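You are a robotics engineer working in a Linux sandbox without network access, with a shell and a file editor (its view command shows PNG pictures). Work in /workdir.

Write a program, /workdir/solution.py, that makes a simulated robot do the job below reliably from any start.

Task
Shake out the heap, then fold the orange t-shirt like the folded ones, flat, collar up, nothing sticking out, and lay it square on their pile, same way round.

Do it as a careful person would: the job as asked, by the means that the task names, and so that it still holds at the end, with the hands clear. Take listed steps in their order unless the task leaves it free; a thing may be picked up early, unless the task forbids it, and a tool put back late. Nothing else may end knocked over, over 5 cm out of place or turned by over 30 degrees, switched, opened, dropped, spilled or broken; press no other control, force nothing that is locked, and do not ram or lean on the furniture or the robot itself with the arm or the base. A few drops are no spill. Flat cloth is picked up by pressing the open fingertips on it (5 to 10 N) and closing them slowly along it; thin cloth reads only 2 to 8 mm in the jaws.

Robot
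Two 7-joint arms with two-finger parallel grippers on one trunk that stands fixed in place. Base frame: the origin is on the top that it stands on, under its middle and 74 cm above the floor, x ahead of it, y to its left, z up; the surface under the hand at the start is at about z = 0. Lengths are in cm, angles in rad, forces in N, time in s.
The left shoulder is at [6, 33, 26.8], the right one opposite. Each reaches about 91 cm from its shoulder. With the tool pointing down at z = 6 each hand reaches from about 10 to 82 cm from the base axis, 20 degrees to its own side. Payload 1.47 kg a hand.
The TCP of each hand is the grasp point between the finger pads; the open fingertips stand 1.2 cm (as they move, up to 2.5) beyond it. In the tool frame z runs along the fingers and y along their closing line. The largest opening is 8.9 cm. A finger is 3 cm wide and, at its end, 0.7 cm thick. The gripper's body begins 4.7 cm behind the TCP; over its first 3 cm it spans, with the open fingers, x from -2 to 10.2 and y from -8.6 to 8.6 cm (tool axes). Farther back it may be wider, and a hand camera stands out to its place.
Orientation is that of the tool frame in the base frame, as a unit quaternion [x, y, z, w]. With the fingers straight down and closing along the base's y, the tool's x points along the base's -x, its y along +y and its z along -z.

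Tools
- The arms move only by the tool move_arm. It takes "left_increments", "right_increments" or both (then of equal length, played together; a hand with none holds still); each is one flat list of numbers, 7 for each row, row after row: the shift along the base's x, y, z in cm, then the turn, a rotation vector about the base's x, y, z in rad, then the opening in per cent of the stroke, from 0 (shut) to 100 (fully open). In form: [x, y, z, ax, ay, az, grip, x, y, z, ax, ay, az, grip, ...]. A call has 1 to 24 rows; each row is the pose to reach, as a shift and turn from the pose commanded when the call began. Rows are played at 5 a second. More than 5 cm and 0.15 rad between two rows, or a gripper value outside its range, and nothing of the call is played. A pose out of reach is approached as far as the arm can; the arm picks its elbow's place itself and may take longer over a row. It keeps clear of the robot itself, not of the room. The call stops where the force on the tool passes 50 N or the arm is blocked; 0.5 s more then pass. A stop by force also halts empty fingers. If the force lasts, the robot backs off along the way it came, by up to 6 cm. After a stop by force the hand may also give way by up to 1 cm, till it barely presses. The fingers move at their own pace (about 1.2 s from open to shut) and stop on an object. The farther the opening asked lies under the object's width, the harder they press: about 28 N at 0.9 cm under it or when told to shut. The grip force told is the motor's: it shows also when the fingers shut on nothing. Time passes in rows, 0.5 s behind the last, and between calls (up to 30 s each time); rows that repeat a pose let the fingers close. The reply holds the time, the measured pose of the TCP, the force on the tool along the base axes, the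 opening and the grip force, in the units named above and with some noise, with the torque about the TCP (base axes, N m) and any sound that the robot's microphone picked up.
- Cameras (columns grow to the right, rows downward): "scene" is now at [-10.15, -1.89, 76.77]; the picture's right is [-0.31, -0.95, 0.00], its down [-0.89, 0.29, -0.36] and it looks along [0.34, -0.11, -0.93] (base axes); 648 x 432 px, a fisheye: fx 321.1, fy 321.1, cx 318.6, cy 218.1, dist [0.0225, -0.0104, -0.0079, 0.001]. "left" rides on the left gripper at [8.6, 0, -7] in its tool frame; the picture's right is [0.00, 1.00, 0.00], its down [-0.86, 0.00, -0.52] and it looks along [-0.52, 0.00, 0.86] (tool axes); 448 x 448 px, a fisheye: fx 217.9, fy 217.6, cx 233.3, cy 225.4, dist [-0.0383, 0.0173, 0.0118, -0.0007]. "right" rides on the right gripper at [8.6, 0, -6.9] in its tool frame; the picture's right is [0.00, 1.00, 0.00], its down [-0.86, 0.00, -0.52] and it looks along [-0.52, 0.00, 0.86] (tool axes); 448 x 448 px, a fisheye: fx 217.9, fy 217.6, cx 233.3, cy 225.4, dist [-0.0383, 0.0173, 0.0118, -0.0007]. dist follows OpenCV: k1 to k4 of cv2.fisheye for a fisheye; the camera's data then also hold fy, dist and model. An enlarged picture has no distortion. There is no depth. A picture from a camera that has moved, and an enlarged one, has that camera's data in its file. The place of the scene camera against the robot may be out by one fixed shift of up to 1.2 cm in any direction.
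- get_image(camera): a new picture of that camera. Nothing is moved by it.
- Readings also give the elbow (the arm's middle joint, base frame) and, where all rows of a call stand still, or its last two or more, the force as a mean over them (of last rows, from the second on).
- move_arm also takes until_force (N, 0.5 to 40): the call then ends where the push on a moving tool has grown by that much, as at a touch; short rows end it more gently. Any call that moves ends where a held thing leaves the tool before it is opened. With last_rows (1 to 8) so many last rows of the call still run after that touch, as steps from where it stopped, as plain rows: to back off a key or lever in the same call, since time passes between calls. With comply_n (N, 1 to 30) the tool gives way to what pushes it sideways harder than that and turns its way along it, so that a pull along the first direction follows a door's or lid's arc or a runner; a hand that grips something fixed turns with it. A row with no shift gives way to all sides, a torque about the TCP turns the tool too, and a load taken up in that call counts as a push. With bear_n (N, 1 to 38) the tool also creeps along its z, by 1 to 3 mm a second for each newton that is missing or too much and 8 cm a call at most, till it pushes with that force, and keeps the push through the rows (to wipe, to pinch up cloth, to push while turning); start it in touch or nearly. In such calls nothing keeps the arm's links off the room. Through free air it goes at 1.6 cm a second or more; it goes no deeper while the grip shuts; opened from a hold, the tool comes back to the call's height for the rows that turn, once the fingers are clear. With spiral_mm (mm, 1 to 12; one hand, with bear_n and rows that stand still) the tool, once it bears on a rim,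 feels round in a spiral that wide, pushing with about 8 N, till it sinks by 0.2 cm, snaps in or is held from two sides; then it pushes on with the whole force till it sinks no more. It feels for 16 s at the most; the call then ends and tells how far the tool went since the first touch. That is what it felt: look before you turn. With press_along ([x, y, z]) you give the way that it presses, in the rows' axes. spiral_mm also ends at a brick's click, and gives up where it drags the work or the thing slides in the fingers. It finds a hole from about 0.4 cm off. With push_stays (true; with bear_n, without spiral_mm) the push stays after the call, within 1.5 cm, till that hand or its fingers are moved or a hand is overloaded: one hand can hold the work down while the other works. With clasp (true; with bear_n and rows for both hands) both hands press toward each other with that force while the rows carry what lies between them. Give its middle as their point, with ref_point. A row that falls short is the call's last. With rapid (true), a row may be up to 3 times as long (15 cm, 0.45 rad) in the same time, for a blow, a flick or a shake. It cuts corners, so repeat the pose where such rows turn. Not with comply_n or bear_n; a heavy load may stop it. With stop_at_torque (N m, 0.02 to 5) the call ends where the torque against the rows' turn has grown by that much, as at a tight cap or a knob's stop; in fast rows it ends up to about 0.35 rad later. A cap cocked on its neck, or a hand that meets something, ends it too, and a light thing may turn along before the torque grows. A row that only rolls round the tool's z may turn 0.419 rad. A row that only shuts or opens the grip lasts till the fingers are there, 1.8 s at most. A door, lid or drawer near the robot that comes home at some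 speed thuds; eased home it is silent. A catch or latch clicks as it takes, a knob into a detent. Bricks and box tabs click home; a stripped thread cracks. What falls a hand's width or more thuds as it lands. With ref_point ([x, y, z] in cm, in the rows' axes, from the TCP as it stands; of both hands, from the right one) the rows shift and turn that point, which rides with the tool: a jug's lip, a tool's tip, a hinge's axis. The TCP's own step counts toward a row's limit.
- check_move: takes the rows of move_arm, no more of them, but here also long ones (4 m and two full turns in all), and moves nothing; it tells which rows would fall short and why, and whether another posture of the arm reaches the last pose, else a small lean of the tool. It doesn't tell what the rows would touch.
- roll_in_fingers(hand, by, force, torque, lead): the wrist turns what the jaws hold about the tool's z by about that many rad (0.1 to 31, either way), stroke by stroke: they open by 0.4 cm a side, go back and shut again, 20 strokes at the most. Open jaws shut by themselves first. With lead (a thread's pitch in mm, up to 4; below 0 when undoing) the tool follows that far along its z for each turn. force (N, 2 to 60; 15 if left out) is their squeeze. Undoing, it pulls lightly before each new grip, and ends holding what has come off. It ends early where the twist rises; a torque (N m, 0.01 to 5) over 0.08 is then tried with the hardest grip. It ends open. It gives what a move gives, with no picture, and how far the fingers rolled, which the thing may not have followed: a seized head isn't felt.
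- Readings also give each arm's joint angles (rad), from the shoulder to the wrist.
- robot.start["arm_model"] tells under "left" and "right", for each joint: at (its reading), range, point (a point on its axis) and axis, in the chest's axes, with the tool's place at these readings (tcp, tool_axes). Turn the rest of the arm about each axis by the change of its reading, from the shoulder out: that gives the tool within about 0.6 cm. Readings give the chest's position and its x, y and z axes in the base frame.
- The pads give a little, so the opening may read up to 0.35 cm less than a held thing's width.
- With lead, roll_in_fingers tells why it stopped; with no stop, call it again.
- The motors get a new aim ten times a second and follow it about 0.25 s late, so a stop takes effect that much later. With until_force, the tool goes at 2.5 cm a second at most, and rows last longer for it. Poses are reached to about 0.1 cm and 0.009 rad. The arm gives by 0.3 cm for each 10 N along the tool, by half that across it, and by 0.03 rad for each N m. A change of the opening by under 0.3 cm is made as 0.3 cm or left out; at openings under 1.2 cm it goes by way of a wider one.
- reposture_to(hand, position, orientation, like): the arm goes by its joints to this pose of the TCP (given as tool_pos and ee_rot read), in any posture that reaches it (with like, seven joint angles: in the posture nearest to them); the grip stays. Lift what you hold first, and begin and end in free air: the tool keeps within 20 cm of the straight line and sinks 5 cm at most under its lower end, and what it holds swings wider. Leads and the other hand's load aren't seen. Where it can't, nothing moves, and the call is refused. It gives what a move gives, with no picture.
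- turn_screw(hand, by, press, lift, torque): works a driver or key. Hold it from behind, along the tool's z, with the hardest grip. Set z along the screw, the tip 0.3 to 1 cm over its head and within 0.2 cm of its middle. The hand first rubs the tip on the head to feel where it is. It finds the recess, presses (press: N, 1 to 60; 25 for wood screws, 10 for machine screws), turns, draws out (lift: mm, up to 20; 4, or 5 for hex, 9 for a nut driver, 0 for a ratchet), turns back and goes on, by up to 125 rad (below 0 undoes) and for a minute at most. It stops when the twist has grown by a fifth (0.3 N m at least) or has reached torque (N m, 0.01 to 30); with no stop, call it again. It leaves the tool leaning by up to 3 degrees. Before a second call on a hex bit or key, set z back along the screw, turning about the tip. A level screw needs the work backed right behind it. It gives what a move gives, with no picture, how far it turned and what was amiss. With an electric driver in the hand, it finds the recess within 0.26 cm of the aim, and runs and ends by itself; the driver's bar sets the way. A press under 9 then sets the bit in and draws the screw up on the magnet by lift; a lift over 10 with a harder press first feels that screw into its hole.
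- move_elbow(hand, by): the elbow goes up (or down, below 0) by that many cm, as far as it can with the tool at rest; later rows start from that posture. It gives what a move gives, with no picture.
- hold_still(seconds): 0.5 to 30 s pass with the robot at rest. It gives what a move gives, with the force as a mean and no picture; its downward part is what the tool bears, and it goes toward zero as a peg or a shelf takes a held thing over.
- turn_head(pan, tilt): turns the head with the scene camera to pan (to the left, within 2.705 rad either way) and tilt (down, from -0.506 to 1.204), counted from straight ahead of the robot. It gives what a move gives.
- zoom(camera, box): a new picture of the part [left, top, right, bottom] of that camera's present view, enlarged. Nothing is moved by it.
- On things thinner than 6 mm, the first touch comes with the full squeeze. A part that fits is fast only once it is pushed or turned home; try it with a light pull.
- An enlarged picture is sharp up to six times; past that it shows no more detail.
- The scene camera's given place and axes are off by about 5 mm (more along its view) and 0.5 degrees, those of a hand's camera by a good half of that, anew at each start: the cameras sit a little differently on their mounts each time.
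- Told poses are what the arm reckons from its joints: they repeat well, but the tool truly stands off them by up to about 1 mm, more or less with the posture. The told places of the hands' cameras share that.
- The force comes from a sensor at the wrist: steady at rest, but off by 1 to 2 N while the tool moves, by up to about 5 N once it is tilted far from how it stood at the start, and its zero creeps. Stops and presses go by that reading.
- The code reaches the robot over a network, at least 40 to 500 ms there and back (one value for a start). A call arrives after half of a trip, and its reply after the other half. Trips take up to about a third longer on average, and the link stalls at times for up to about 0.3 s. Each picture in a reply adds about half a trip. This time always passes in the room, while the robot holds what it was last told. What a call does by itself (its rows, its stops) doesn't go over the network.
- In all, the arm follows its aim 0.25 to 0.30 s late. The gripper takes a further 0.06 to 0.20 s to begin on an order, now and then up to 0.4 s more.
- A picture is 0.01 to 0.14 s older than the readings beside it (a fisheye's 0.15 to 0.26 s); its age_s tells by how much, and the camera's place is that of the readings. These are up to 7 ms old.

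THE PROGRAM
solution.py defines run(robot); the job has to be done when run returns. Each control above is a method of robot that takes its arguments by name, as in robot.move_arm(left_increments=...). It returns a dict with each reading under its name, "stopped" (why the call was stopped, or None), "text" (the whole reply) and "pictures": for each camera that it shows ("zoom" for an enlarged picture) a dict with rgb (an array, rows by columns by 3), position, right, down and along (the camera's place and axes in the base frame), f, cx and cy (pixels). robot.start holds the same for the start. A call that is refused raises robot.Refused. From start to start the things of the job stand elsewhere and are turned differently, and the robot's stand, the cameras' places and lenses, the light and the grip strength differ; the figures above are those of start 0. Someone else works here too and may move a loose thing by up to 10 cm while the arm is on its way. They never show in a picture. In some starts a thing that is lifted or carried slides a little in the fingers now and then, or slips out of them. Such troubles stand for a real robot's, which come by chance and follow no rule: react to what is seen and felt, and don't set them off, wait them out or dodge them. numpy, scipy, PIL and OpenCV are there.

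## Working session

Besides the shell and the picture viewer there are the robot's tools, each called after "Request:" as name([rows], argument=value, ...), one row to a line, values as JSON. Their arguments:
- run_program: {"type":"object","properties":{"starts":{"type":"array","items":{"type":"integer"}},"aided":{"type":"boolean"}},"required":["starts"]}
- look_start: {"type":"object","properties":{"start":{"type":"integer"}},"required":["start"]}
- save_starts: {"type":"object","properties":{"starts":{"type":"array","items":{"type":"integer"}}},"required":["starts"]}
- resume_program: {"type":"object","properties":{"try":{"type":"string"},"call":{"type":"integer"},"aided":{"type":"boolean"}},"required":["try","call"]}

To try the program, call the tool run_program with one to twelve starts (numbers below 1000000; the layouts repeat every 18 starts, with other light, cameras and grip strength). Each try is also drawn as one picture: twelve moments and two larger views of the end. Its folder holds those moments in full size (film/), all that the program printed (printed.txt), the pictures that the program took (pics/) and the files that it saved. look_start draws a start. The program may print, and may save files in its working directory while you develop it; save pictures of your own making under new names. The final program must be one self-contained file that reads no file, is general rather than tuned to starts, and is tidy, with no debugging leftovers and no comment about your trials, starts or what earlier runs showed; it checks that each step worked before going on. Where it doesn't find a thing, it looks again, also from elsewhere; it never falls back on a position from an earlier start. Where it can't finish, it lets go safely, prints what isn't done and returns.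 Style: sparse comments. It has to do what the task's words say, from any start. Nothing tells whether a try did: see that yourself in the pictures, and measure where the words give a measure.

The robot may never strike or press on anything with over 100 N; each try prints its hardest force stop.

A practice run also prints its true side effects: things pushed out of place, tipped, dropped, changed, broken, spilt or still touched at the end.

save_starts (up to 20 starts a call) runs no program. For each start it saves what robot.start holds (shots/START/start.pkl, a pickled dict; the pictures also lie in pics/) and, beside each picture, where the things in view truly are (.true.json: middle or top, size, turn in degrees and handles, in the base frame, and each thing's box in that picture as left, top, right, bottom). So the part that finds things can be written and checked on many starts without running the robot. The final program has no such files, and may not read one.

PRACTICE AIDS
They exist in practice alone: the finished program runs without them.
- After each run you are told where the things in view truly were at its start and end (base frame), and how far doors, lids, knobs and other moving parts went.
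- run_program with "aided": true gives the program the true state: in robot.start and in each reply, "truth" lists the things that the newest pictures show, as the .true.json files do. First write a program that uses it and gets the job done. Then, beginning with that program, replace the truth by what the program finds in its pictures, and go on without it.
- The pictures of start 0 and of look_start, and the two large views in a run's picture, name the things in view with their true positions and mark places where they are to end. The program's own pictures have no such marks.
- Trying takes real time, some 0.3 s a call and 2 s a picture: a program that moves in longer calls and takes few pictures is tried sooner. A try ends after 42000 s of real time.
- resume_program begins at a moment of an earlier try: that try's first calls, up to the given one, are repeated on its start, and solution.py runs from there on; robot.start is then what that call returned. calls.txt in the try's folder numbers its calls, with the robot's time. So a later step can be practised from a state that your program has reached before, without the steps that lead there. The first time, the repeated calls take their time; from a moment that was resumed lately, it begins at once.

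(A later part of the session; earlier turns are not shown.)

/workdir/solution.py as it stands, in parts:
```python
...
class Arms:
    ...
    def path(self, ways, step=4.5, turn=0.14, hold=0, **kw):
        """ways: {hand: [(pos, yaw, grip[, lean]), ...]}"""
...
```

Request:
run_program(starts=[1,2,3,5,7,8,9,11])

```text
start 1: the program ran to its end; ended at 16 s after 28 calls; force stops 0; side effects: none; picture: runs/006_start1/film.png
truly, at the start (base frame, cm): orange t-shirt middle [35.2, -22.9, 3.5], its own corners (two of the hem, then the upper outer ends) [[43.3, -23.4, 0.2], [35.4, -25.4, 0.2], [33.5, -13.2, 0.1], [41.2, -30.3, 0.4]], the middle of its top edge [27.3, -17.4, 0.1], 17% lying open; folded orange t-shirt middle [42.8, 39.5, 3.1], turned 87.0 degrees; folded orange t-shirt middle [42.0, 40.6, 1.0], turned 84.0 degrees
truly, at the end (base frame, cm): orange t-shirt middle [35.2, -22.9, 3.5], its own corners (two of the hem, then the upper outer ends) [[43.3, -23.4, 0.2], [35.4, -25.4, 0.2], [33.5, -13.2, 0.1], [41.2, -30.3, 0.4]], the middle of its top edge [27.3, -17.4, 0.1], 17% lying open; folded orange t-shirt middle [42.8, 39.5, 3.1], turned 87.0 degrees; folded orange t-shirt middle [42.0, 40.6, 1.0], turned 84.0 degrees
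 t=1.6 (+0.0, real 2, all 26) right hand would fall short: row 2 (row 2: joint 2, 4 at its end (1 is at the shoulder); short by 3.4 cm and 0.0 rad; another posture of the arm reaches the last pose)
-1.57 22 -22
  #13 check_move t=1.6 (+0.0, real 2, all 28) every row is in reach
-1.57 16 -30
  #14 check_move t=1.6 (+0.0, real 2, all 30) right hand would fall short: row 1, 2 (row 1: the arm would meet the robot's body; short by 5.1 cm and 0.297 rad; no clear posture reaches the last pose from here)
-1.57 21 -30
  #15 check_move t=1.6 (+0.0, real 2, all 32) right hand would fall short: row 2 (row 2: joint 2, 4 at its end (1 is at the shoulder); short by 5.3 cm and 0.0 rad; no clear posture reaches the last pose from here; it does with the tool turned by [0.0, 0.262, 0.0] rad about the base axes)
-1.57 25 -32
  #16 check_move t=1.6 (+0.0, real 2, all 34) every row is in reach
-1.57 12 0
  #17 check_move t=1.6 (+0.0, real 1, all 36) every row is in reach
-1.57 12 -12
  #18 check_move t=1.6 (+0.0, real 2, all 38) every row is in reach
-1.57 18 10
  #19 check_move t=1.6 (+0.0, real 2, all 40) every row is in reach
-3.0 14 -22
  #20 check_move t=1.6 (+0.0, real 2, all 42) right hand would fall short: row 2 (row 2: joint 2, 4 at its end (1 is at the shoulder); short by 7.6 cm and 0.0 rad; another posture of the arm reaches the last pose)
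-3.0 18 -22
  #21 check_move t=1.6 (+0.0, real 2, all 45) right hand would fall short: row 2 (row 2: joint 2, 4 at its end (1 is at the shoulder); short by 3.4 cm and 0.0 rad; another posture of the arm reaches the last pose)
-3.0 22 -22
  #22 check_move t=1.6 (+0.0, real 2, all 47) every row is in reach
-3.0 16 -30
  #23 check_move t=1.6 (+0.0, real 2, all 49) right hand would fall short: row 1, 2 (row 1: the arm would meet the robot's body; short by 3.5 cm and 0.401 rad; no clear posture reaches the last pose from here; it does with the tool turned by [-0.419, 0.314, 0.0] rad about the base axes)
-3.0 21 -30
  #24 check_move t=1.6 (+0.0, real 2, all 52) right hand would fall short: row 2 (row 2: joint 2, 4 at its end (1 is at the shoulder); short by 5.3 cm and 0.0 rad; another posture of the arm reaches the last pose)
-3.0 25 -32
  #25 check_move t=1.6 (+0.0, real 2, all 54) every row is in reach
-3.0 12 0
  #26 check_move t=1.6 (+0.0, real 1, all 55) every row is in reach
-3.0 12 -12
  #27 check_move t=1.6 (+0.0, real 2, all 58) every row is in reach
-3.0 18 10
  #28 check_move t=1.6 (+0.0, real 1, all 59) every row is in reach

start 2: the program ran to its end; ended at 8 s after 3 calls; force stops 0; side effects: none; picture: runs/006_start2/film.png
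truly, at the start (base frame, cm): orange t-shirt middle [37.4, -2.9, 0.2], its own corners (two of the hem, then the upper outer ends) [[64.1, 14.2, 0.2], [62.5, -22.2, 0.2], [23.5, -29.7, 0.3], [25.9, 25.1, 0.3]], the middle of its top edge [15.0, -1.9, 0.2], 100% lying open; folded orange t-shirt middle [43.9, 39.9, 3.1], turned 76.0 degrees; folded orange t-shirt middle [43.1, 41.2, 1.0], turned 74.0 degrees
truly, at the end (base frame, cm): orange t-shirt middle [37.4, -2.9, 0.2], its own corners (two of the hem, then the upper outer ends) [[64.1, 14.2, 0.2], [62.5, -22.2, 0.2], [23.5, -29.7, 0.3], [25.9, 25.1, 0.3]], the middle of its top edge [15.0, -1.9, 0.2], 100% lying open; folded orange t-shirt middle [43.9, 39.9, 3.1], turned 76.0 degrees; folded orange t-shirt middle [43.1, 41.2, 1.0], turned 74.0 degrees
  #1 move_arm t=1.5 (+1.5, real 5, all 5) 
    ([35.95, 40.06, 24.98], [0.534, -0.731, -0.609, 2.484, -0.408, 1.312, -2.978], [-6.61, 43.9, 51.48]) ([35.92, -40.02, 24.93], [0.948, -1.005, -0.845, 2.447, -0.684, 1.517, -2.691], [-4.18, -53.89, 45.4])
  #2 move_arm t=4.7 (+3.2, real 9, all 14) 
    ([26.96, 21.96, 12.0], [0.782, -0.75, -0.347, 2.965, -0.291, 0.918, -2.44], [-4.39, 45.81, 51.59]) ([60.1, 13.01, 12.04], [0.799, 1.098, -0.265, 0.679, 0.239, 1.388, -2.513], [26.8, -13.61, 35.61])
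  #3 move_arm t=7.5 (+2.8, real 8, all 22) 
    ([26.95, -7.06, 6.01], [1.168, 0.223, -0.077, 2.302, 0.024, 0.621, -2.072], [10.91, 22.5, 54.19]) ([59.9, 1.04, 6.02], [0.805, 0.784, -0.326, 1.436, 0.279, 0.967, -2.738], [24.01, -16.69, 43.98])

start 3: the program ran to its end; ended at 12 s after 4 calls; force stops 0; side effects: none; picture: runs/006_start3/film.png
truly, at the start (base frame, cm): orange t-shirt middle [37.1, -2.2, 0.2], its own corners (two of the hem, then the upper outer ends) [[63.2, 15.8, 0.2], [62.9, -20.7, 0.3], [24.2, -29.5, 0.3], [24.7, 25.4, 0.3]], the middle of its top edge [14.7, -2.0, 0.2], 100% lying open; folded orange t-shirt middle [46.5, 38.9, 3.1], turned 80.0 degrees; folded orange t-shirt middle [45.7, 40.5, 1.0], turned 77.0 degrees
truly, at the end (base frame, cm): orange t-shirt middle [37.1, -2.2, 0.2], its own corners (two of the hem, then the upper outer ends) [[63.2, 15.8, 0.2], [62.9, -20.7, 0.3], [24.2, -29.5, 0.3], [24.7, 25.4, 0.3]], the middle of its top edge [14.7, -2.0, 0.2], 100% lying open; folded orange t-shirt middle [46.5, 38.9, 3.1], turned 80.0 degrees; folded orange t-shirt middle [45.7, 40.5, 1.0], turned 77.0 degrees
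  #1 move_arm t=1.6 (+1.6, real 5, all 5) 
    ([35.98, 39.97, 24.96], [0.831, -0.906, -0.792, 2.459, -0.6, 1.438, -2.782], [-5.19, 50.9, 47.81]) ([35.96, -40.01, 24.99], [0.927, -0.984, -0.836, 2.447, -0.667, 1.503, -2.712], [-4.41, -53.29, 46.0])
  #2 move_arm t=5.4 (+3.8, real 12, all 17) 
    ([27.06, 22.09, 12.04], [1.002, -0.824, -0.593, 2.948, -0.511, 0.99, -2.269], [-1.49, 50.18, 49.9]) ([60.03, 13.04, 12.12], [0.929, 1.14, -0.644, 0.691, 0.583, 1.424, -2.606], [25.49, -12.19, 35.19])
  #3 move_elbow t=8.0 (+2.6, real 10, all 26) right hand out of reach, approached as far as the arm can: row 1
    ([27.07, 22.09, 12.04], [1.002, -0.824, -0.593, 2.948, -0.511, 0.99, -2.269], [-1.49, 50.18, 49.9]) ([60.01, 13.08, 12.03], [0.88, 1.705, -2.653, 0.677, 2.594, 2.03, -2.594], [26.8, -11.71, 27.49])
  #4 move_arm t=11.9 (+3.9, real 14, all 40) left hand out of reach, approached as far as the arm can: row 5 (row 5: the arm would meet the other arm; short by 0.9 cm and 0.0 rad)
    ([26.9, 12.2, 11.56], [1.288, -0.485, -0.541, 2.794, -0.34, 0.805, -2.1], [5.9, 43.1, 54.8]) ([60.0, 9.26, 8.34], [0.995, 1.021, -0.623, 1.049, 0.557, 1.222, -2.714], [23.4, -11.91, 38.5])

start 5: the program ran to its end; ended at 8 s after 3 calls; force stops 0; side effects: none; picture: runs/006_start5/film.png
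truly, at the start (base frame, cm): orange t-shirt middle [35.3, -2.4, 0.2], its own corners (two of the hem, then the upper outer ends) [[61.1, 16.0, 0.2], [61.4, -20.5, 0.3], [22.8, -29.9, 0.3], [22.4, 24.9, 0.3]], the middle of its top edge [12.9, -2.6, 0.2], 100% lying open; folded orange t-shirt middle [47.3, 39.7, 3.1], turned 93.0 degrees; folded orange t-shirt middle [46.2, 40.2, 1.0], turned 91.0 degrees
truly, at the end (base frame, cm): orange t-shirt middle [35.3, -2.4, 0.2], its own corners (two of the hem, then the upper outer ends) [[61.1, 16.0, 0.2], [61.4, -20.5, 0.3], [22.8, -29.9, 0.3], [22.4, 24.9, 0.3]], the middle of its top edge [12.9, -2.6, 0.2], 100% lying open; folded orange t-shirt middle [47.3, 39.7, 3.1], turned 93.0 degrees; folded orange t-shirt middle [46.2, 40.2, 1.0], turned 91.0 degrees
  #1 move_arm t=1.6 (+1.6, real 5, all 5) 
    ([36.01, 39.99, 24.97], [0.733, -0.836, -0.738, 2.468, -0.534, 1.386, -2.848], [-5.88, 48.4, 49.32]) ([36.01, -40.02, 24.97], [0.915, -0.974, -0.833, 2.45, -0.661, 1.492, -2.717], [-4.5, -53.01, 46.22])
  #2 move_arm t=4.2 (+2.6, real 8, all 13) 
    ([26.99, 22.0, 12.03], [0.257, -0.738, 0.269, 2.967, 0.22, 0.906, 0.316], [-9.8, 35.71, 51.9]) ([60.02, 12.97, 11.99], [0.927, 1.138, -0.637, 0.698, 0.579, 1.421, 0.531], [25.5, -12.21, 35.31])
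  #3 move_arm t=7.6 (+3.4, real 9, all 22) 
    ([27.0, -6.89, 6.03], [0.396, 0.281, 0.684, 2.307, -0.3, 0.634, 1.309], [15.8, 25.29, 53.78]) ([60.0, 1.08, 6.06], [1.054, 0.897, -0.703, 1.412, 0.616, 1.058, 0.232], [21.5, -12.61, 41.99])

start 7: the program ran to its end; ended at 13 s after 4 calls; force stops 0; side effects: none; picture: runs/006_start7/film.png
truly, at the start (base frame, cm): orange t-shirt middle [36.7, -4.5, 0.2], its own corners (two of the hem, then the upper outer ends) [[60.9, 16.1, 0.2], [64.2, -20.3, 0.3], [26.6, -33.0, 0.3], [21.5, 21.7, 0.3]], the middle of its top edge [14.4, -6.6, 0.2], 100% lying open; folded orange t-shirt middle [45.3, 38.7, 3.1], turned 100.0 degrees; folded orange t-shirt middle [44.0, 38.6, 1.0], turned 97.0 degrees
truly, at the end (base frame, cm): orange t-shirt middle [36.7, -4.5, 0.2], its own corners (two of the hem, then the upper outer ends) [[60.9, 16.1, 0.2], [64.2, -20.3, 0.3], [26.6, -33.0, 0.3], [21.5, 21.7, 0.3]], the middle of its top edge [14.4, -6.6, 0.2], 100% lying open; folded orange t-shirt middle [45.3, 38.7, 3.1], turned 100.0 degrees; folded orange t-shirt middle [44.0, 38.6, 1.0], turned 97.0 degrees
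  #1 move_arm t=2.3 (+2.3, real 7, all 7) 
    ([35.98, 40.0, 25.04], [0.962, -1.018, -0.85, 2.442, -0.691, 1.527, -2.683], [-4.0, 54.21, 45.19]) ([36.12, -39.91, 25.0], [0.949, -0.998, -0.845, 2.445, -0.681, 1.51, -2.693], [-4.09, -53.79, 45.61])
  #2 move_arm t=5.8 (+3.5, real 11, all 18) 
    ([24.02, 22.09, 11.92], [1.079, -1.004, -0.623, 3.016, -0.585, 1.112, -2.142], [-1.9, 54.19, 46.09]) ([59.92, 12.94, 11.93], [0.949, 1.133, -0.677, 0.726, 0.613, 1.414, 0.51], [25.1, -11.89, 35.53])
  #3 move_elbow t=8.4 (+2.6, real 9, all 28) right hand out of reach, approached as far as the arm can: row 1
    ([24.02, 22.1, 11.92], [1.079, -1.004, -0.623, 3.016, -0.586, 1.112, -2.142], [-1.9, 54.19, 46.09]) ([59.89, 12.85, 11.92], [0.909, 1.721, -2.601, 0.726, 2.532, 2.035, 0.513], [26.29, -11.3, 26.91])
  #4 move_arm t=12.7 (+4.3, real 15, all 42) left hand out of reach, approached as far as the arm can: row 5 (row 5: the arm would meet the other arm; short by 0.8 cm and 0.0 rad)
    ([23.97, 12.07, 11.66], [1.429, -0.607, -0.62, 2.845, -0.452, 0.862, -1.939], [7.22, 46.5, 53.32]) ([60.03, 9.38, 8.34], [1.019, 1.04, -0.679, 1.044, 0.609, 1.236, 0.405], [23.11, -11.41, 38.09])

start 8: the program ran to its end; ended at 6 s after 3 calls; force stops 0; side effects: none; picture: runs/006_start8/film.png
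truly, at the start (base frame, cm): orange t-shirt middle [32.5, -5.9, 0.2], its own corners (two of the hem, then the upper outer ends) [[59.8, 10.3, 0.2], [57.0, -26.1, 0.3], [17.8, -32.4, 0.3], [21.9, 22.4, 0.3]], the middle of its top edge [10.2, -4.3, 0.2], 100% lying open; folded orange t-shirt middle [42.0, 38.6, 3.1], turned 90.0 degrees; folded orange t-shirt middle [41.1, 39.5, 1.0], turned 87.0 degrees
truly, at the end (base frame, cm): orange t-shirt middle [32.5, -5.9, 0.2], its own corners (two of the hem, then the upper outer ends) [[59.8, 10.3, 0.2], [57.0, -26.1, 0.3], [17.8, -32.4, 0.3], [21.9, 22.4, 0.3]], the middle of its top edge [10.2, -4.3, 0.2], 100% lying open; folded orange t-shirt middle [42.0, 38.6, 3.1], turned 90.0 degrees; folded orange t-shirt middle [41.1, 39.5, 1.0], turned 87.0 degrees
  #1 move_arm t=1.5 (+1.5, real 5, all 5) 
    ([35.94, 40.03, 25.02], [0.555, -0.738, -0.623, 2.482, -0.419, 1.319, -2.965], [-6.5, 44.3, 51.3]) ([35.95, -39.96, 25.02], [0.955, -1.009, -0.846, 2.445, -0.686, 1.52, -2.69], [-4.11, -53.99, 45.38])
  #2 move_arm t=4.9 (+3.4, real 11, all 16) right hand out of reach, approached as far as the arm can: row 5 (row 5: the arm is stretched; short by 7.8 cm and 0.052 rad)
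    ([24.09, 22.03, 11.95], [0.789, -0.895, -0.297, 3.037, -0.276, 0.997, -2.389], [-6.81, 48.11, 49.01]) ([56.88, 6.03, 13.66], [0.621, 1.236, -0.264, 0.349, 0.431, 1.866, -2.583], [30.7, -17.02, 31.59])
  #3 move_arm t=5.9 (+1.0, real 4, all 20) right hand out of reach, approached as far as the arm can: row 1 (row 1: the arm is stretched; short by 3.5 cm and 0.017 rad)
    ([23.98, 21.98, 9.96], [0.78, -0.841, -0.312, 3.079, -0.295, 0.901, -2.386], [-6.0, 47.19, 50.09]) ([56.84, 6.15, 13.57], [0.632, 1.213, -0.272, 0.398, 0.435, 1.845, -2.592], [30.4, -16.91, 32.4])

start 9: the program ran to its end; ended at 7 s after 3 calls; force stops 0; side effects: none; picture: runs/006_start9/film.png
truly, at the start (base frame, cm): orange t-shirt middle [36.0, -4.8, 0.2], its own corners (two of the hem, then the upper outer ends) [[63.0, 11.9, 0.2], [60.9, -24.5, 0.3], [21.7, -31.4, 0.3], [24.9, 23.4, 0.3]], the middle of its top edge [13.6, -3.5, 0.2], 100% lying open; folded orange t-shirt middle [46.0, 38.7, 3.1], turned 73.0 degrees; folded orange t-shirt middle [45.3, 39.8, 1.0], turned 71.0 degrees
truly, at the end (base frame, cm): orange t-shirt middle [36.0, -4.8, 0.2], its own corners (two of the hem, then the upper outer ends) [[63.0, 11.9, 0.2], [60.9, -24.5, 0.3], [21.7, -31.4, 0.3], [24.9, 23.4, 0.3]], the middle of its top edge [13.6, -3.5, 0.2], 100% lying open; folded orange t-shirt middle [46.0, 38.7, 3.1], turned 73.0 degrees; folded orange t-shirt middle [45.3, 39.8, 1.0], turned 71.0 degrees
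  #1 move_arm t=1.4 (+1.4, real 5, all 5) 
    ([35.95, 40.0, 24.98], [0.979, -1.033, -0.855, 2.442, -0.705, 1.539, -2.665], [-3.82, 54.61, 44.79]) ([35.96, -39.96, 24.98], [0.908, -0.969, -0.827, 2.452, -0.653, 1.487, -2.724], [-4.6, -52.8, 46.31])
  #2 move_arm t=4.4 (+3.0, real 9, all 14) 
    ([31.02, 22.03, 12.04], [1.234, -0.773, -0.871, 2.824, -0.686, 1.002, -2.196], [3.8, 51.31, 50.1]) ([60.09, 12.97, 12.02], [0.901, 1.154, -0.602, 0.648, 0.548, 1.443, -2.595], [26.09, -12.49, 34.7])
  #3 move_arm t=6.9 (+2.5, real 9, all 23) left hand out of reach, approached as far as the arm can: row 8 (row 8: the arm would meet the other arm; short by 1.8 cm and 0.0 rad)
    ([31.0, 3.93, 11.12], [1.845, -0.175, -0.988, 2.517, -0.218, 0.735, -2.117], [10.81, 34.0, 56.2]) ([59.94, 4.49, 7.52], [1.025, 0.918, -0.651, 1.286, 0.571, 1.119, -2.824], [22.12, -12.59, 41.29])

start 11: the program ran to its end; ended at 12 s after 4 calls; force stops 0; side effects: none; picture: runs/006_start11/film.png
truly, at the start (base frame, cm): orange t-shirt middle [37.5, -4.9, 0.2], its own corners (two of the hem, then the upper outer ends) [[63.7, 13.1, 0.2], [63.3, -23.4, 0.3], [24.5, -32.2, 0.3], [25.1, 22.7, 0.3]], the middle of its top edge [15.1, -4.7, 0.2], 100% lying open; folded orange t-shirt middle [47.6, 37.0, 3.1], turned 89.0 degrees; folded orange t-shirt middle [46.7, 37.9, 1.0], turned 87.0 degrees
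truly, at the end (base frame, cm): orange t-shirt middle [37.5, -4.9, 0.2], its own corners (two of the hem, then the upper outer ends) [[63.7, 13.1, 0.2], [63.3, -23.4, 0.3], [24.5, -32.2, 0.3], [25.1, 22.7, 0.3]], the middle of its top edge [15.1, -4.7, 0.2], 100% lying open; folded orange t-shirt middle [47.6, 37.0, 3.1], turned 89.0 degrees; folded orange t-shirt middle [46.7, 37.9, 1.0], turned 87.0 degrees
  #1 move_arm t=1.7 (+1.7, real 5, all 5) 
    ([35.99, 40.05, 25.03], [0.531, -0.728, -0.609, 2.482, -0.401, 1.311, -2.983], [-6.5, 43.8, 51.5]) ([35.96, -39.96, 25.03], [0.944, -1.0, -0.841, 2.447, -0.679, 1.513, -2.695], [-4.2, -53.7, 45.59])
  #2 move_arm t=4.6 (+2.9, real 10, all 15) 
    ([30.95, 21.99, 11.91], [0.803, -0.576, -0.422, 2.861, -0.305, 0.841, -2.491], [-0.69, 43.1, 53.98]) ([60.07, 12.96, 11.95], [0.857, 1.094, -0.405, 0.714, 0.363, 1.379, -2.553], [26.07, -12.98, 35.9])
  #3 move_elbow t=7.8 (+3.2, real 10, all 25) right hand out of reach, approached as far as the arm can: row 1
    ([30.96, 22.0, 11.92], [0.803, -0.576, -0.422, 2.861, -0.305, 0.841, -2.491], [-0.81, 43.1, 53.97]) ([60.06, 12.94, 11.94], [0.857, 1.094, -0.407, 0.716, 0.361, 1.377, -2.553], [26.1, -13.01, 36.01])
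  #4 move_arm t=11.4 (+3.6, real 11, all 36) 
    ([31.12, -2.95, 6.03], [1.136, 0.188, -0.173, 2.356, 0.056, 0.602, -2.222], [11.3, 23.81, 54.6]) ([59.87, 1.06, 6.0], [0.874, 0.808, -0.428, 1.428, 0.37, 0.99, -2.787], [23.41, -15.6, 43.61])
```

```bash
cd /workdir; cat runs/*6_start1/printed.txt | cut -c1-330 | head -40
```

```text
  #1 move_arm t=1.6 (+1.6, real 5, all 5) 
    ([35.96, 40.04, 24.97], [0.543, -0.735, -0.62, 2.482, -0.41, 1.314, -2.978], [-6.48, 44.11, 51.4]) ([35.94, -39.98, 25.03], [0.744, -0.846, -0.745, 2.468, -0.541, 1.395, -2.84], [-5.91, -48.77, 49.1])
0 14 -22
  #2 check_move t=1.6 (+0.0, real 2, all 6) right hand would fall short: row 1, 2 (row 1: the arm would meet the robot's body; short by 14.8 cm and 0.0 rad; another posture of the arm reaches the last pose)
0 18 -22
  #3 check_move t=1.6 (+0.0, real 2, all 8) right hand would fall short: row 2 (row 2: joint 2, 4 at its end (1 is at the shoulder); short by 3.4 cm and 0.0 rad; another posture of the arm reaches the last pose)
0 22 -22
  #4 check_move t=1.6 (+0.0, real 2, all 10) every row is in reach
0 16 -30
  #5 check_move t=1.6 (+0.0, real 2, all 12) right hand would fall short: row 1, 2 (row 1: the arm would meet the robot's body; short by 11.0 cm and 0.0 rad; no clear posture reaches the last pose from here)
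0 21 -30
  #6 check_move t=1.6 (+0.0, real 2, all 14) right hand would fall short: row 1, 2 (row 1: the arm would meet the robot's body; short by 2.9 cm and 0.0 rad; no clear posture reaches the last pose from here; it does with the tool turned by [-0.192, 0.192, 0.0] rad about the base axes)
0 25 -32
  #7 check_move t=1.6 (+0.0, real 2, all 16) every row is in reach
0 12 0
  #8 check_move t=1.6 (+0.0, real 2, all 18) right hand would fall short: row 2 (row 2: the arm would meet the robot's body; short by 1.5 cm and 0.0 rad; no clear posture reaches the last pose from here; it does with the tool turned by [-0.192, 0.192, 0.0] rad about the base axes)
0 12 -12
  #9 check_move t=1.6 (+0.0, real 3, all 21) every row is in reach
0 18 10
  #10 check_move t=1.6 (+0.0, real 2, all 23) every row is in reach
-1.57 14 -22
  #11 check_move t=1.6 (+0.0, real 2, all 24) right hand would fall short: row 2 (row 2: joint 2, 4 at its end (1 is at the shoulder); short by 7.6 cm and 0.0 rad; another posture of the arm reaches the last pose)
-1.57 18 -22
  #12 check_move t=1.6 (+0.0, real 2, all 26) right hand would fall short: row 2 (row 2: joint 2, 4 at its end (1 is at the shoulder); short by 3.4 cm and 0.0 rad; another posture of the arm reaches the last pose)
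-1.57 22 -22
  #13 check_move t=1.6 (+0.0, real 2, all 28) every row is in reach
-1.57 16 -30
  #14 check_move t=1.6 (+0.0, real 2, all 30) right hand would fall short: row 1, 2 (row 1: the arm would meet the robot's body; short by 5.1 cm and 0.297 rad; no clear posture reaches the last pose from here)
-1.57 21 -30
  #15 check_move t=1.6 (+0.0, real 2, all 32) right hand would fall short: row 2 (row 2: joint 2, 4 at its end (1 is at the shoulder); short by 5.3 cm and 0.0 rad; no clear posture reaches the last pose from here; it does with the tool turned by [0.0, 0.262, 0.0] rad about the base axes)
-1.57 25 -32
  #16 check_move t=1.6 (+0.0, real 2, all 34) every row is in reach
-1.57 12 0
  #17 check_move t=1.6 (+0.0, real 1, all 36) every row is in reach
-1.57 12 -12
  #18 check_move t=1.6 (+0.0, real 2, all 38) every row is in reach
-1.57 18 10
  #19 check_move t=1.6 (+0.0, real 2, all 40) every row is in reach
-3.0 14 -22
  #20 check_move t=1.6 (+0.0, real 2, all 42) right hand would fall short: row 2 (row 2: joint 2, 4 at its end (1 is at the shoulder); short by 7.6 cm and 0.0 rad; another posture of the arm reaches the last pose)
```

```bash
cd /workdir; cat > dev/base.py <<'EOF'
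import time
import numpy as np
import cv2
from scipy import ndimage
from scipy.spatial.transform import Rotation as Rot

HANDS = ("left", "right")
SIDE = {"left": 1, "right": -1}
OTHER = {"left": "right", "right": "left"}
PI = np.pi
UP = np.array([0, 0, 1.0])
PPC, X_TOP, Y_LEFT, ROWS, COLS = 5, 78.0, 74.0, 400, 750
GRID = np.stack(np.meshgrid(X_TOP - np.arange(ROWS) / PPC, Y_LEFT - np.arange(COLS) / PPC, indexing="ij"), -1)


def vec(p, z):
    return np.array([p[0], p[1], z], float)


def unit(v):
    return np.asarray(v, float) / (np.linalg.norm(v) + 1e-9)


def perp(v):
    return np.array([-v[1], v[0]])


def angle(v):
    return np.arctan2(v[1], v[0])


def heading(a):
    return np.array([np.cos(a), np.sin(a)])


def wrap(a):
    return (a + PI) % (2 * PI) - PI


def to_px(p):
    p = np.asarray(p, float)
    return np.stack([(Y_LEFT - p[..., 1]) * PPC, (X_TOP - p[..., 0]) * PPC], -1)


def to_xy(q):
    q = np.asarray(q, float)
    return np.stack([X_TOP - q[..., 1] / PPC, Y_LEFT - q[..., 0] / PPC], -1)


def disc(cm):
    n = 2 * int(round(cm * PPC)) + 1
    return cv2.getStructuringElement(cv2.MORPH_ELLIPSE, (n, n))


def morph(mask, op, cm):
    return cv2.morphologyEx(mask.astype(np.uint8), op, disc(cm)) > 0


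def project(pic, pts):
    d = np.asarray(pts, float) - np.asarray(pic["position"])
    x, y, z = d @ np.asarray(pic["right"]), d @ np.asarray(pic["down"]), d @ np.asarray(pic["along"])
    if pic.get("model") == "fisheye":
        r = np.hypot(x, y) + 1e-9
        t = np.arctan2(r, z)
        k, t2 = pic["dist"], t * t
        s = np.where(t < 1.3, t * (1 + t2 * (k[0] + t2 * (k[1] + t2 * (k[2] + t2 * k[3])))) / r, 1e3)
    else:
        s = 1 / np.maximum(z, 1e-3)
    return np.stack([pic["cx"] + pic["f"] * x * s, pic["cy"] + pic.get("fy", pic["f"]) * y * s], -1)


def top_view(pic, z):
    uv = project(pic, np.dstack([GRID, np.full((ROWS, COLS), z)])).astype(np.float32)
    return cv2.remap(pic["rgb"], uv[..., 0], uv[..., 1], cv2.INTER_LINEAR)


def chroma(rgb, blur=0.8):
    v = np.log(cv2.GaussianBlur(rgb.astype(np.float32), (0, 0), blur) + 3)
    return v[..., 0] - v[..., 1], v[..., 1] - v[..., 2]


def wood_level(rgb, where):
    red, yellow = chroma(rgb)
    ok = where & (rgb[..., 1] > 35) & (red < 0.38) & (yellow > 0.15)
    return float(np.median(red[ok])), float(np.median(yellow[ok]))


def find_table(rgb):
    core = (GRID[..., 0] > 22) & (GRID[..., 0] < 52) & (np.abs(GRID[..., 1]) < 48)
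    r0, y0 = wood_level(rgb, core)
    red, yellow = chroma(rgb, 1.2)
    wood = morph((np.abs(red - r0) < 0.085) & (np.abs(yellow - y0) < 0.11) & (rgb[..., 1] > 35), cv2.MORPH_OPEN, 0.8)
    labels, n = ndimage.label(wood)
    keep = np.flatnonzero(np.bincount(labels[core], minlength=n + 1)[1:] > 20 * PPC**2) + 1
    wood = np.isin(labels, keep)
    sides = []
    for axis, sign, span in ((0, 1, (-50, 50)), (1, 1, (25, 52)), (1, -1, (25, 52))):
        reach = np.where(wood, sign * GRID[..., axis], -1e3).max(axis)
        along = GRID[0, :, 1] if axis == 0 else GRID[:, 0, 0]
        ok = (along > span[0]) & (along < span[1]) & (reach > 0)
        t, d = along[ok], reach[ok]
        tries = [(np.sum(np.abs(d - k * t - c) < 0.4), k, c) for k in np.linspace(-0.03, 0.03, 7) for c in (d - k * t)[::6] if c > d.max() - 14]
        _, k, c = max(tries)
        near = np.abs(d - k * t - c) < 0.5
        sides.append(np.polyfit(t[near], d[near], 1))
    x, y = GRID[..., 0], GRID[..., 1]
    inset = np.minimum.reduce([np.polyval(sides[0], y) - x, np.polyval(sides[1], x) - y, np.polyval(sides[2], x) + y])
    return inset, float(sides[0][1]), float(np.polyval(sides[1], 40)), -float(np.polyval(sides[2], 40))


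def cloth_mask(rgb, table):
    r0, y0 = wood_level(rgb, table)
    red, yellow = chroma(rgb)
    seen = table & (rgb[..., 0] > 14)
    m = morph(seen & (red > r0 + 0.21), cv2.MORPH_OPEN, 0.3)
    white = seen & (red + yellow < r0 + y0 - 0.2) & (rgb[..., 1] > 70)
    m |= morph(m | white, cv2.MORPH_CLOSE, 0.5) & morph(m, cv2.MORPH_CLOSE, 4) & morph(white, cv2.MORPH_DILATE, 0.5)
    return ndimage.binary_fill_holes(m), white


def blobs(mask, least=25):
    labels, n = ndimage.label(mask)
    sizes = np.bincount(labels.ravel())[1:]
    return [labels == i + 1 for i in np.argsort(-sizes) if sizes[i] > least * PPC**2]


def area(mask):
    return mask.sum() / PPC**2


def outline(mask):
    cs, _ = cv2.findContours(mask.astype(np.uint8), cv2.RETR_EXTERNAL, cv2.CHAIN_APPROX_NONE)
    return to_xy(max(cs, key=len)[:, 0])


def down(yaw, lean=(0, 0, 0)):
    return Rot.from_rotvec(lean) * Rot.from_rotvec([0, 0, yaw]) * Rot.from_quat([0, 1, 0, 0])


def tips(grip):
    """How far the fingertips stand beyond the TCP."""
    return 2.5 - 1.3 * (grip / 100) ** 3


class Chain:
    def __init__(self, model, chest):
        self.at, self.range = np.array(model["at"]), np.array(model["range"])
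        self.point, self.axis = np.array(model["point"]) + chest, np.array(model["axis"])
        self.tcp, self.axes = np.array(model["tcp"]) + chest, np.array(model["tool_axes"]).T

    def forward(self, q):
        R, t, points, axes = np.eye(3), np.zeros(3), [], []
        for p, a, d in zip(self.point, self.axis, q - self.at):
            points.append(R @ p + t)
            axes.append(R @ a)
            Q = cv2.Rodrigues(a * d)[0]
            R, t = R @ Q, R @ (p - Q @ p) + t
        return R @ self.tcp + t, R @ self.axes, np.array(points), np.array(axes)

    def solve(self, pos, rot, q):
        """Joint angles for a pose, with the third joint kept as in q; also the error left."""
        q, goal = np.array(q, float), rot.as_matrix()
        for _ in range(40):
            p, R, points, axes = self.forward(q)
            err = np.r_[pos - p, 25 * cv2.Rodrigues(goal @ R.T)[0].ravel()]
            if np.linalg.norm(err) < 0.05:
                break
            J = np.hstack([np.cross(axes, p - points), 25 * axes]).T
            J[:, 2] = 0
            dq = J.T @ np.linalg.solve(J @ J.T + 2 * np.eye(6), err)
            q = np.clip(q + dq * min(1, 0.5 / np.abs(dq).max()), self.range[:, 0] + 0.04, self.range[:, 1] - 0.04)
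        return q, np.linalg.norm(err)


class Arms:
    def __init__(self, robot):
        self.robot, self.r = robot, robot.start
        self.grip = {h: 0.0 if self.r[h + "_grasp_force"] > 5 else min(self.r[h + "_opening"] / 0.0888, 100) for h in HANDS}
        self.chain = {h: Chain(MODEL(robot)[h], np.array(self.r["chest position"])) for h in HANDS}

    def pos(self, h):
        return np.array(self.r[h + "_tool_pos"], float)

    def rot(self, h):
        return Rot.from_quat(self.r[h + "_ee_rot"])

    def azimuth(self, h, p):
        return angle(np.asarray(p)[:2] - self.chain[h].point[0, :2])

    def attitude(self, h):
        z = -self.rot(h).apply(UP)
        lean = unit(np.cross(UP, z)) * np.arccos(np.clip(z[2], -1, 1))
        y = (Rot.from_rotvec(-lean) * self.rot(h)).apply([0, 1, 0])
        guess = self.azimuth(h, self.pos(h)) + SIDE[h] * (self.r[h + "_joint angles"][6] + PI)
        return guess + wrap(np.arctan2(-y[0], y[1]) - guess), lean

    def yaw_for(self, h, p, closing, like=PI):
        """The wrist turn that closes along a direction, nearest to `like` within the wrist's range."""
        mid = self.azimuth(h, p) + SIDE[h] * like
        return mid + wrap(2 * (angle(closing) - PI / 2 - mid)) / 2

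    def posture(self, h, pos, yaw, lean=(0, 0, 0), swivel=0.0):
        az = self.azimuth(h, pos)
        seed = [-SIDE[h] * az - swivel, 0.0, swivel, 2.0, 0, 1.0, SIDE[h] * (yaw - az) - PI]
        return self.chain[h].solve(np.asarray(pos, float), down(yaw, lean), seed)

    def reposture(self, h, pos, yaw, lean=(0, 0, 0), swivel=0.0):
        like = self.posture(h, pos, yaw, lean, swivel)[0]
        self.r = self.robot.reposture_to(hand=h, position=[float(v) for v in pos], orientation=down(yaw, lean).as_quat().tolist(), like=like.tolist())

    def play(self, rows, **kw):
        n = len(next(iter(rows.values())))
        size = int(np.ceil(n / np.ceil(n / 24)))
        for i in range(0, n, size):
            args = {}
            for h, seq in rows.items():
                p0, r0 = self.pos(h), self.rot(h).inv()
                args[h + "_increments"] = [round(float(v), 4) for p, r, g in seq[i:i + size] for v in (*(p - p0), *(r * r0).as_rotvec(), g)]
                self.grip[h] = seq[i:i + size][-1][2]
            self.r = self.robot.move_arm(**args, **kw)
            if self.r["stopped"] or "out of reach" in self.r["text"]:
                return False
        return True

    def go(self, ways, step=4.4, turn=0.13, hold=0, **kw):
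        """ways: for each hand a list of (position, yaw, grip, lean); None or a missing entry keeps the value."""
        rows, cur = {h: [] for h in ways}, {}
        for h in ways:
            yaw, lean = self.attitude(h)
            cur[h] = [self.pos(h), yaw, self.grip[h], lean]
        for k in range(len(next(iter(ways.values())))):
            nxt, n = {}, 1
            for h in ways:
                w = list(ways[h][k]) + [None] * 3
                nxt[h] = [c if v is None else np.asarray(v, float) for c, v in zip(cur[h], w)]
                swing = abs(nxt[h][1] - cur[h][1]) + np.linalg.norm(nxt[h][3] - cur[h][3])
                n = max(n, int(np.ceil(np.linalg.norm(nxt[h][0] - cur[h][0]) / step)), int(np.ceil(swing / turn)))
            for h in ways:
                for i in range(1, n + 1):
                    p, yaw, g, lean = (a + (b - a) * i / n for a, b in zip(cur[h], nxt[h]))
                    rows[h].append((p, down(float(yaw), lean), float(g)))
            cur = nxt
        return self.play({h: seq + seq[-1:] * hold for h, seq in rows.items()}, **kw)

    def fast(self, ways, **kw):
        return self.go(ways, step=13, turn=0.42, rapid=True, **kw)
EOF
cat > dev/log.py <<'EOF'


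import os, re, sys, pickle, json
LOG = open("log.txt", "w")


def log(*a):
    print(*a, file=LOG, flush=True)


def MODEL(robot):
    return robot.start.get("arm_model") or ARM_MODEL


class Logged:
    def __init__(self, robot):
        self.robot, self.start, self.Refused = robot, robot.start, robot.Refused
        self.t0, self.n, self.clock, self.truth = time.time(), 0, robot.start["clock"], robot.start.get("truth")

    def __getattr__(self, name):
        def call(**kw):
            t = time.time()
            r = getattr(self.robot, name)(**kw)
            self.n += 1
            self.truth = r.get("truth", self.truth)
            extra = [l for l in r["text"].split("\n") if not re.match(r"(clock|left_|right_|chest|head pan|left joints|right joints|taken|[\d.]+ times)", l)]
            c = r.get("clock", self.clock)
            who = sys._getframe(1)
            while who.f_code.co_name in ("play", "go", "fast", "call", "<lambda>"):
                who = who.f_back
            s = f"#{self.n} {who.f_code.co_name}:{name} t={c:.1f} (+{c - self.clock:.1f}, real {time.time() - t:.0f}/{time.time() - self.t0:.0f})"
            if "left_tool_pos" in r:
                for h in HANDS:
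                    s += f" | {h[0]} {np.round(r[h + '_tool_pos'], 1).tolist()} F{np.round(r[h + '_ft_force']).astype(int).tolist()} o{r[h + '_opening']} g{r[h + '_grasp_force']:.0f} j3={r[h + '_joint angles'][2]:.1f}"
            log(s, " / ".join(extra)[:260])
            self.clock = c
            return r
        return call


def start_no():
    return int(re.search(r"start(\d+)", os.getcwd()).group(1))
EOF
python3 - <<'EOF'
import pickle
s=pickle.load(open('/workdir/shots/0/start.pkl','rb'))
open('/workdir/dev/log.py','a').write("\n\nARM_MODEL = "+repr(s['arm_model'])+"\n")
EOF
cat > dev/t2.py <<'EOF'
import sys, pickle, glob, json; sys.path.insert(0,'dev')
from base import *
import base
base.MODEL=lambda r:r.start['arm_model']
ims=[]
for d in sorted(glob.glob('shots/*'),key=lambda s:int(s.split('/')[1])):
    s=pickle.load(open(d+'/start.pkl','rb'))
    t0=time.time()
    rgb=top_view(s['pictures']['scene'],0)
    inset,far,l,r=find_table(rgb)
    m,w=cloth_mask(rgb,inset>0.3)
    print(d[6:],round(far,1),round(l,1),round(r,1),[round(area(b)) for b in blobs(m)],round(time.time()-t0,2),end=' | ')
    o=rgb.copy()
    for mm,c in ((inset>0.3,(0,0,255)),(m,(0,255,0))):
        cv2.drawContours(o,cv2.findContours(mm.astype(np.uint8),cv2.RETR_LIST,1)[0],-1,c,2)
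    ims.append(cv2.resize(o,None,fx=.4,fy=.4,interpolation=cv2.INTER_AREA))
cv2.imwrite('pics/m.png',np.vstack([np.hstack(ims[i:i+5]) for i in range(0,20,5)])[:,:,::-1])
class R: start=s
A=Arms(R)
for h in HANDS:
    print(A.attitude(h))
    for p,y,sw in (((30,50,30),PI,0),((60,-13,8),PI,0.5),((27,22,3),PI,0),((14,7,3),4.71,0),((33,-33,9),PI,0)):
        q,e=A.posture(h,np.array(p)*[1,SIDE[h],1],y*SIDE[h],swivel=sw); print(h,p,q.round(2),round(e,2),A.chain[h].forward(q)[2][3].round(0))
EOF
python3 dev/t2.py
```

```text
0 67.6 68.0 -57.2 [1989, 544] 0.15 | 1 62.7 66.5 -59.4 [546, 303] 0.14 | 2 65.7 68.0 -57.1 [1988, 538] 0.14 | 3 67.0 67.0 -57.3 [1979, 530] 0.14 | 4 55.8 73.1 -51.9 [529, 289] 0.14 | 5 66.9 66.6 -58.7 [2001, 545] 0.15 | 6 68.4 56.5 -23.9 [549] 0.14 | 7 66.9 65.2 -58.6 [1956, 524] 0.14 | 8 60.3 67.5 -57.5 [1976, 533] 0.12 | 9 67.5 66.7 -58.5 [1993, 532] 0.12 | 10 60.0 59.9 -62.1 [503, 313] 0.13 | 11 66.1 67.5 -56.3 [1934, 525] 0.13 | 12 67.9 67.3 -58.0 [2003, 542] 0.13 | 13 66.4 66.1 -58.3 [1961, 524] 0.14 | 14 66.0 67.7 -55.9 [1931, 521] 0.14 | 15 66.9 67.7 -57.9 [2003, 543] 0.13 | 16 63.0 73.0 -52.0 [1970, 539] 0.14 | 17 65.6 60.1 -63.7 [1949, 525] 0.14 | 18 68.9 67.1 -59.4 [2027, 554] 0.14 | 19 61.9 66.9 -57.0 [521, 290] 0.14 | 20 67.5 67.6 -58.0 [2005, 543] 0.14 | 22 58.1 72.0 -54.1 [538, 293] 0.14 | 24 68.0 15.1 -70.1 [291] 0.13 | 28 61.5 61.7 -63.3 [533, 327] 0.14 | 37 62.1 67.3 -57.4 [529, 292] 0.14 | 40 56.8 9.5 -53.7 [303] 0.14 | 42 64.8 55.7 -66.7 [520, 275] 0.15 | 46 63.7 63.5 -62.6 [548, 339] 0.14 | 1000 61.3 61.3 -63.2 [524, 318] 0.14 | 1001 66.2 67.0 -57.8 [1971, 523] 0.14 | 1002 66.4 67.0 -57.7 [1975, 538] 0.14 | 1003 65.4 66.6 -58.5 [1992, 533] 0.13 | 1004 67.7 67.4 -58.8 [2036, 554] 0.14 | 1005 66.8 66.8 -58.5 [2003, 544] 0.14 | 1006 61.7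 71.2 -52.3 [1931, 529] 0.14 | 1007 68.6 61.9 -64.7 [2042, 549] 0.14 | 1008 65.7 67.0 -57.3 [1948, 532] 0.14 | 1009 62.9 67.1 -58.8 [537, 283] 0.14 | (np.float64(-0.0019999993333338906), array([ 0., -0.,  0.]))
left (30, 50, 30) [-0.62 -0.64  0.    2.4   0.    1.38 -0.62] 0.0 [-5. 25. 53.]
left (60, -13, 8) [ 0.51  1.14  0.5   0.78 -0.47  1.31  0.86] 0.02 [30. 17. 35.]
left (27, 22, 3) [ 0.48 -0.32  0.    3.07  0.    0.4   0.48] 0.0 [ 2. 35. 56.]
left (14, 7, 3) [ 1.27 -0.19  0.    2.95  0.    0.38  2.84] 0.0 [ 6. 33. 57.]
left (33, -33, 9) [ 1.18  1.11  0.    0.72 -0.    1.31  1.18] 0.03 [17.  7. 35.]
(np.float64(2.220446049250313e-16), array([ 0., -0.,  0.]))
right (30, 50, 30) [-0.62 -0.64  0.    2.4   0.    1.38 -0.62] 0.0 [ -5. -25.  53.]
right (60, -13, 8) [ 0.51  1.14  0.5   0.78 -0.47  1.31  0.86] 0.02 [ 30. -17.  35.]
right (27, 22, 3) [ 0.48 -0.32  0.    3.07  0.    0.4   0.48] 0.0 [  2. -35.  56.]
right (14, 7, 3) [ 1.27 -0.19  0.    2.95  0.    0.38  2.84] 0.0 [  6. -33.  57.]
right (33, -33, 9) [1.18 1.11 0.   0.72 0.   1.31 1.18] 0.03 [17. -7. 35.]
```

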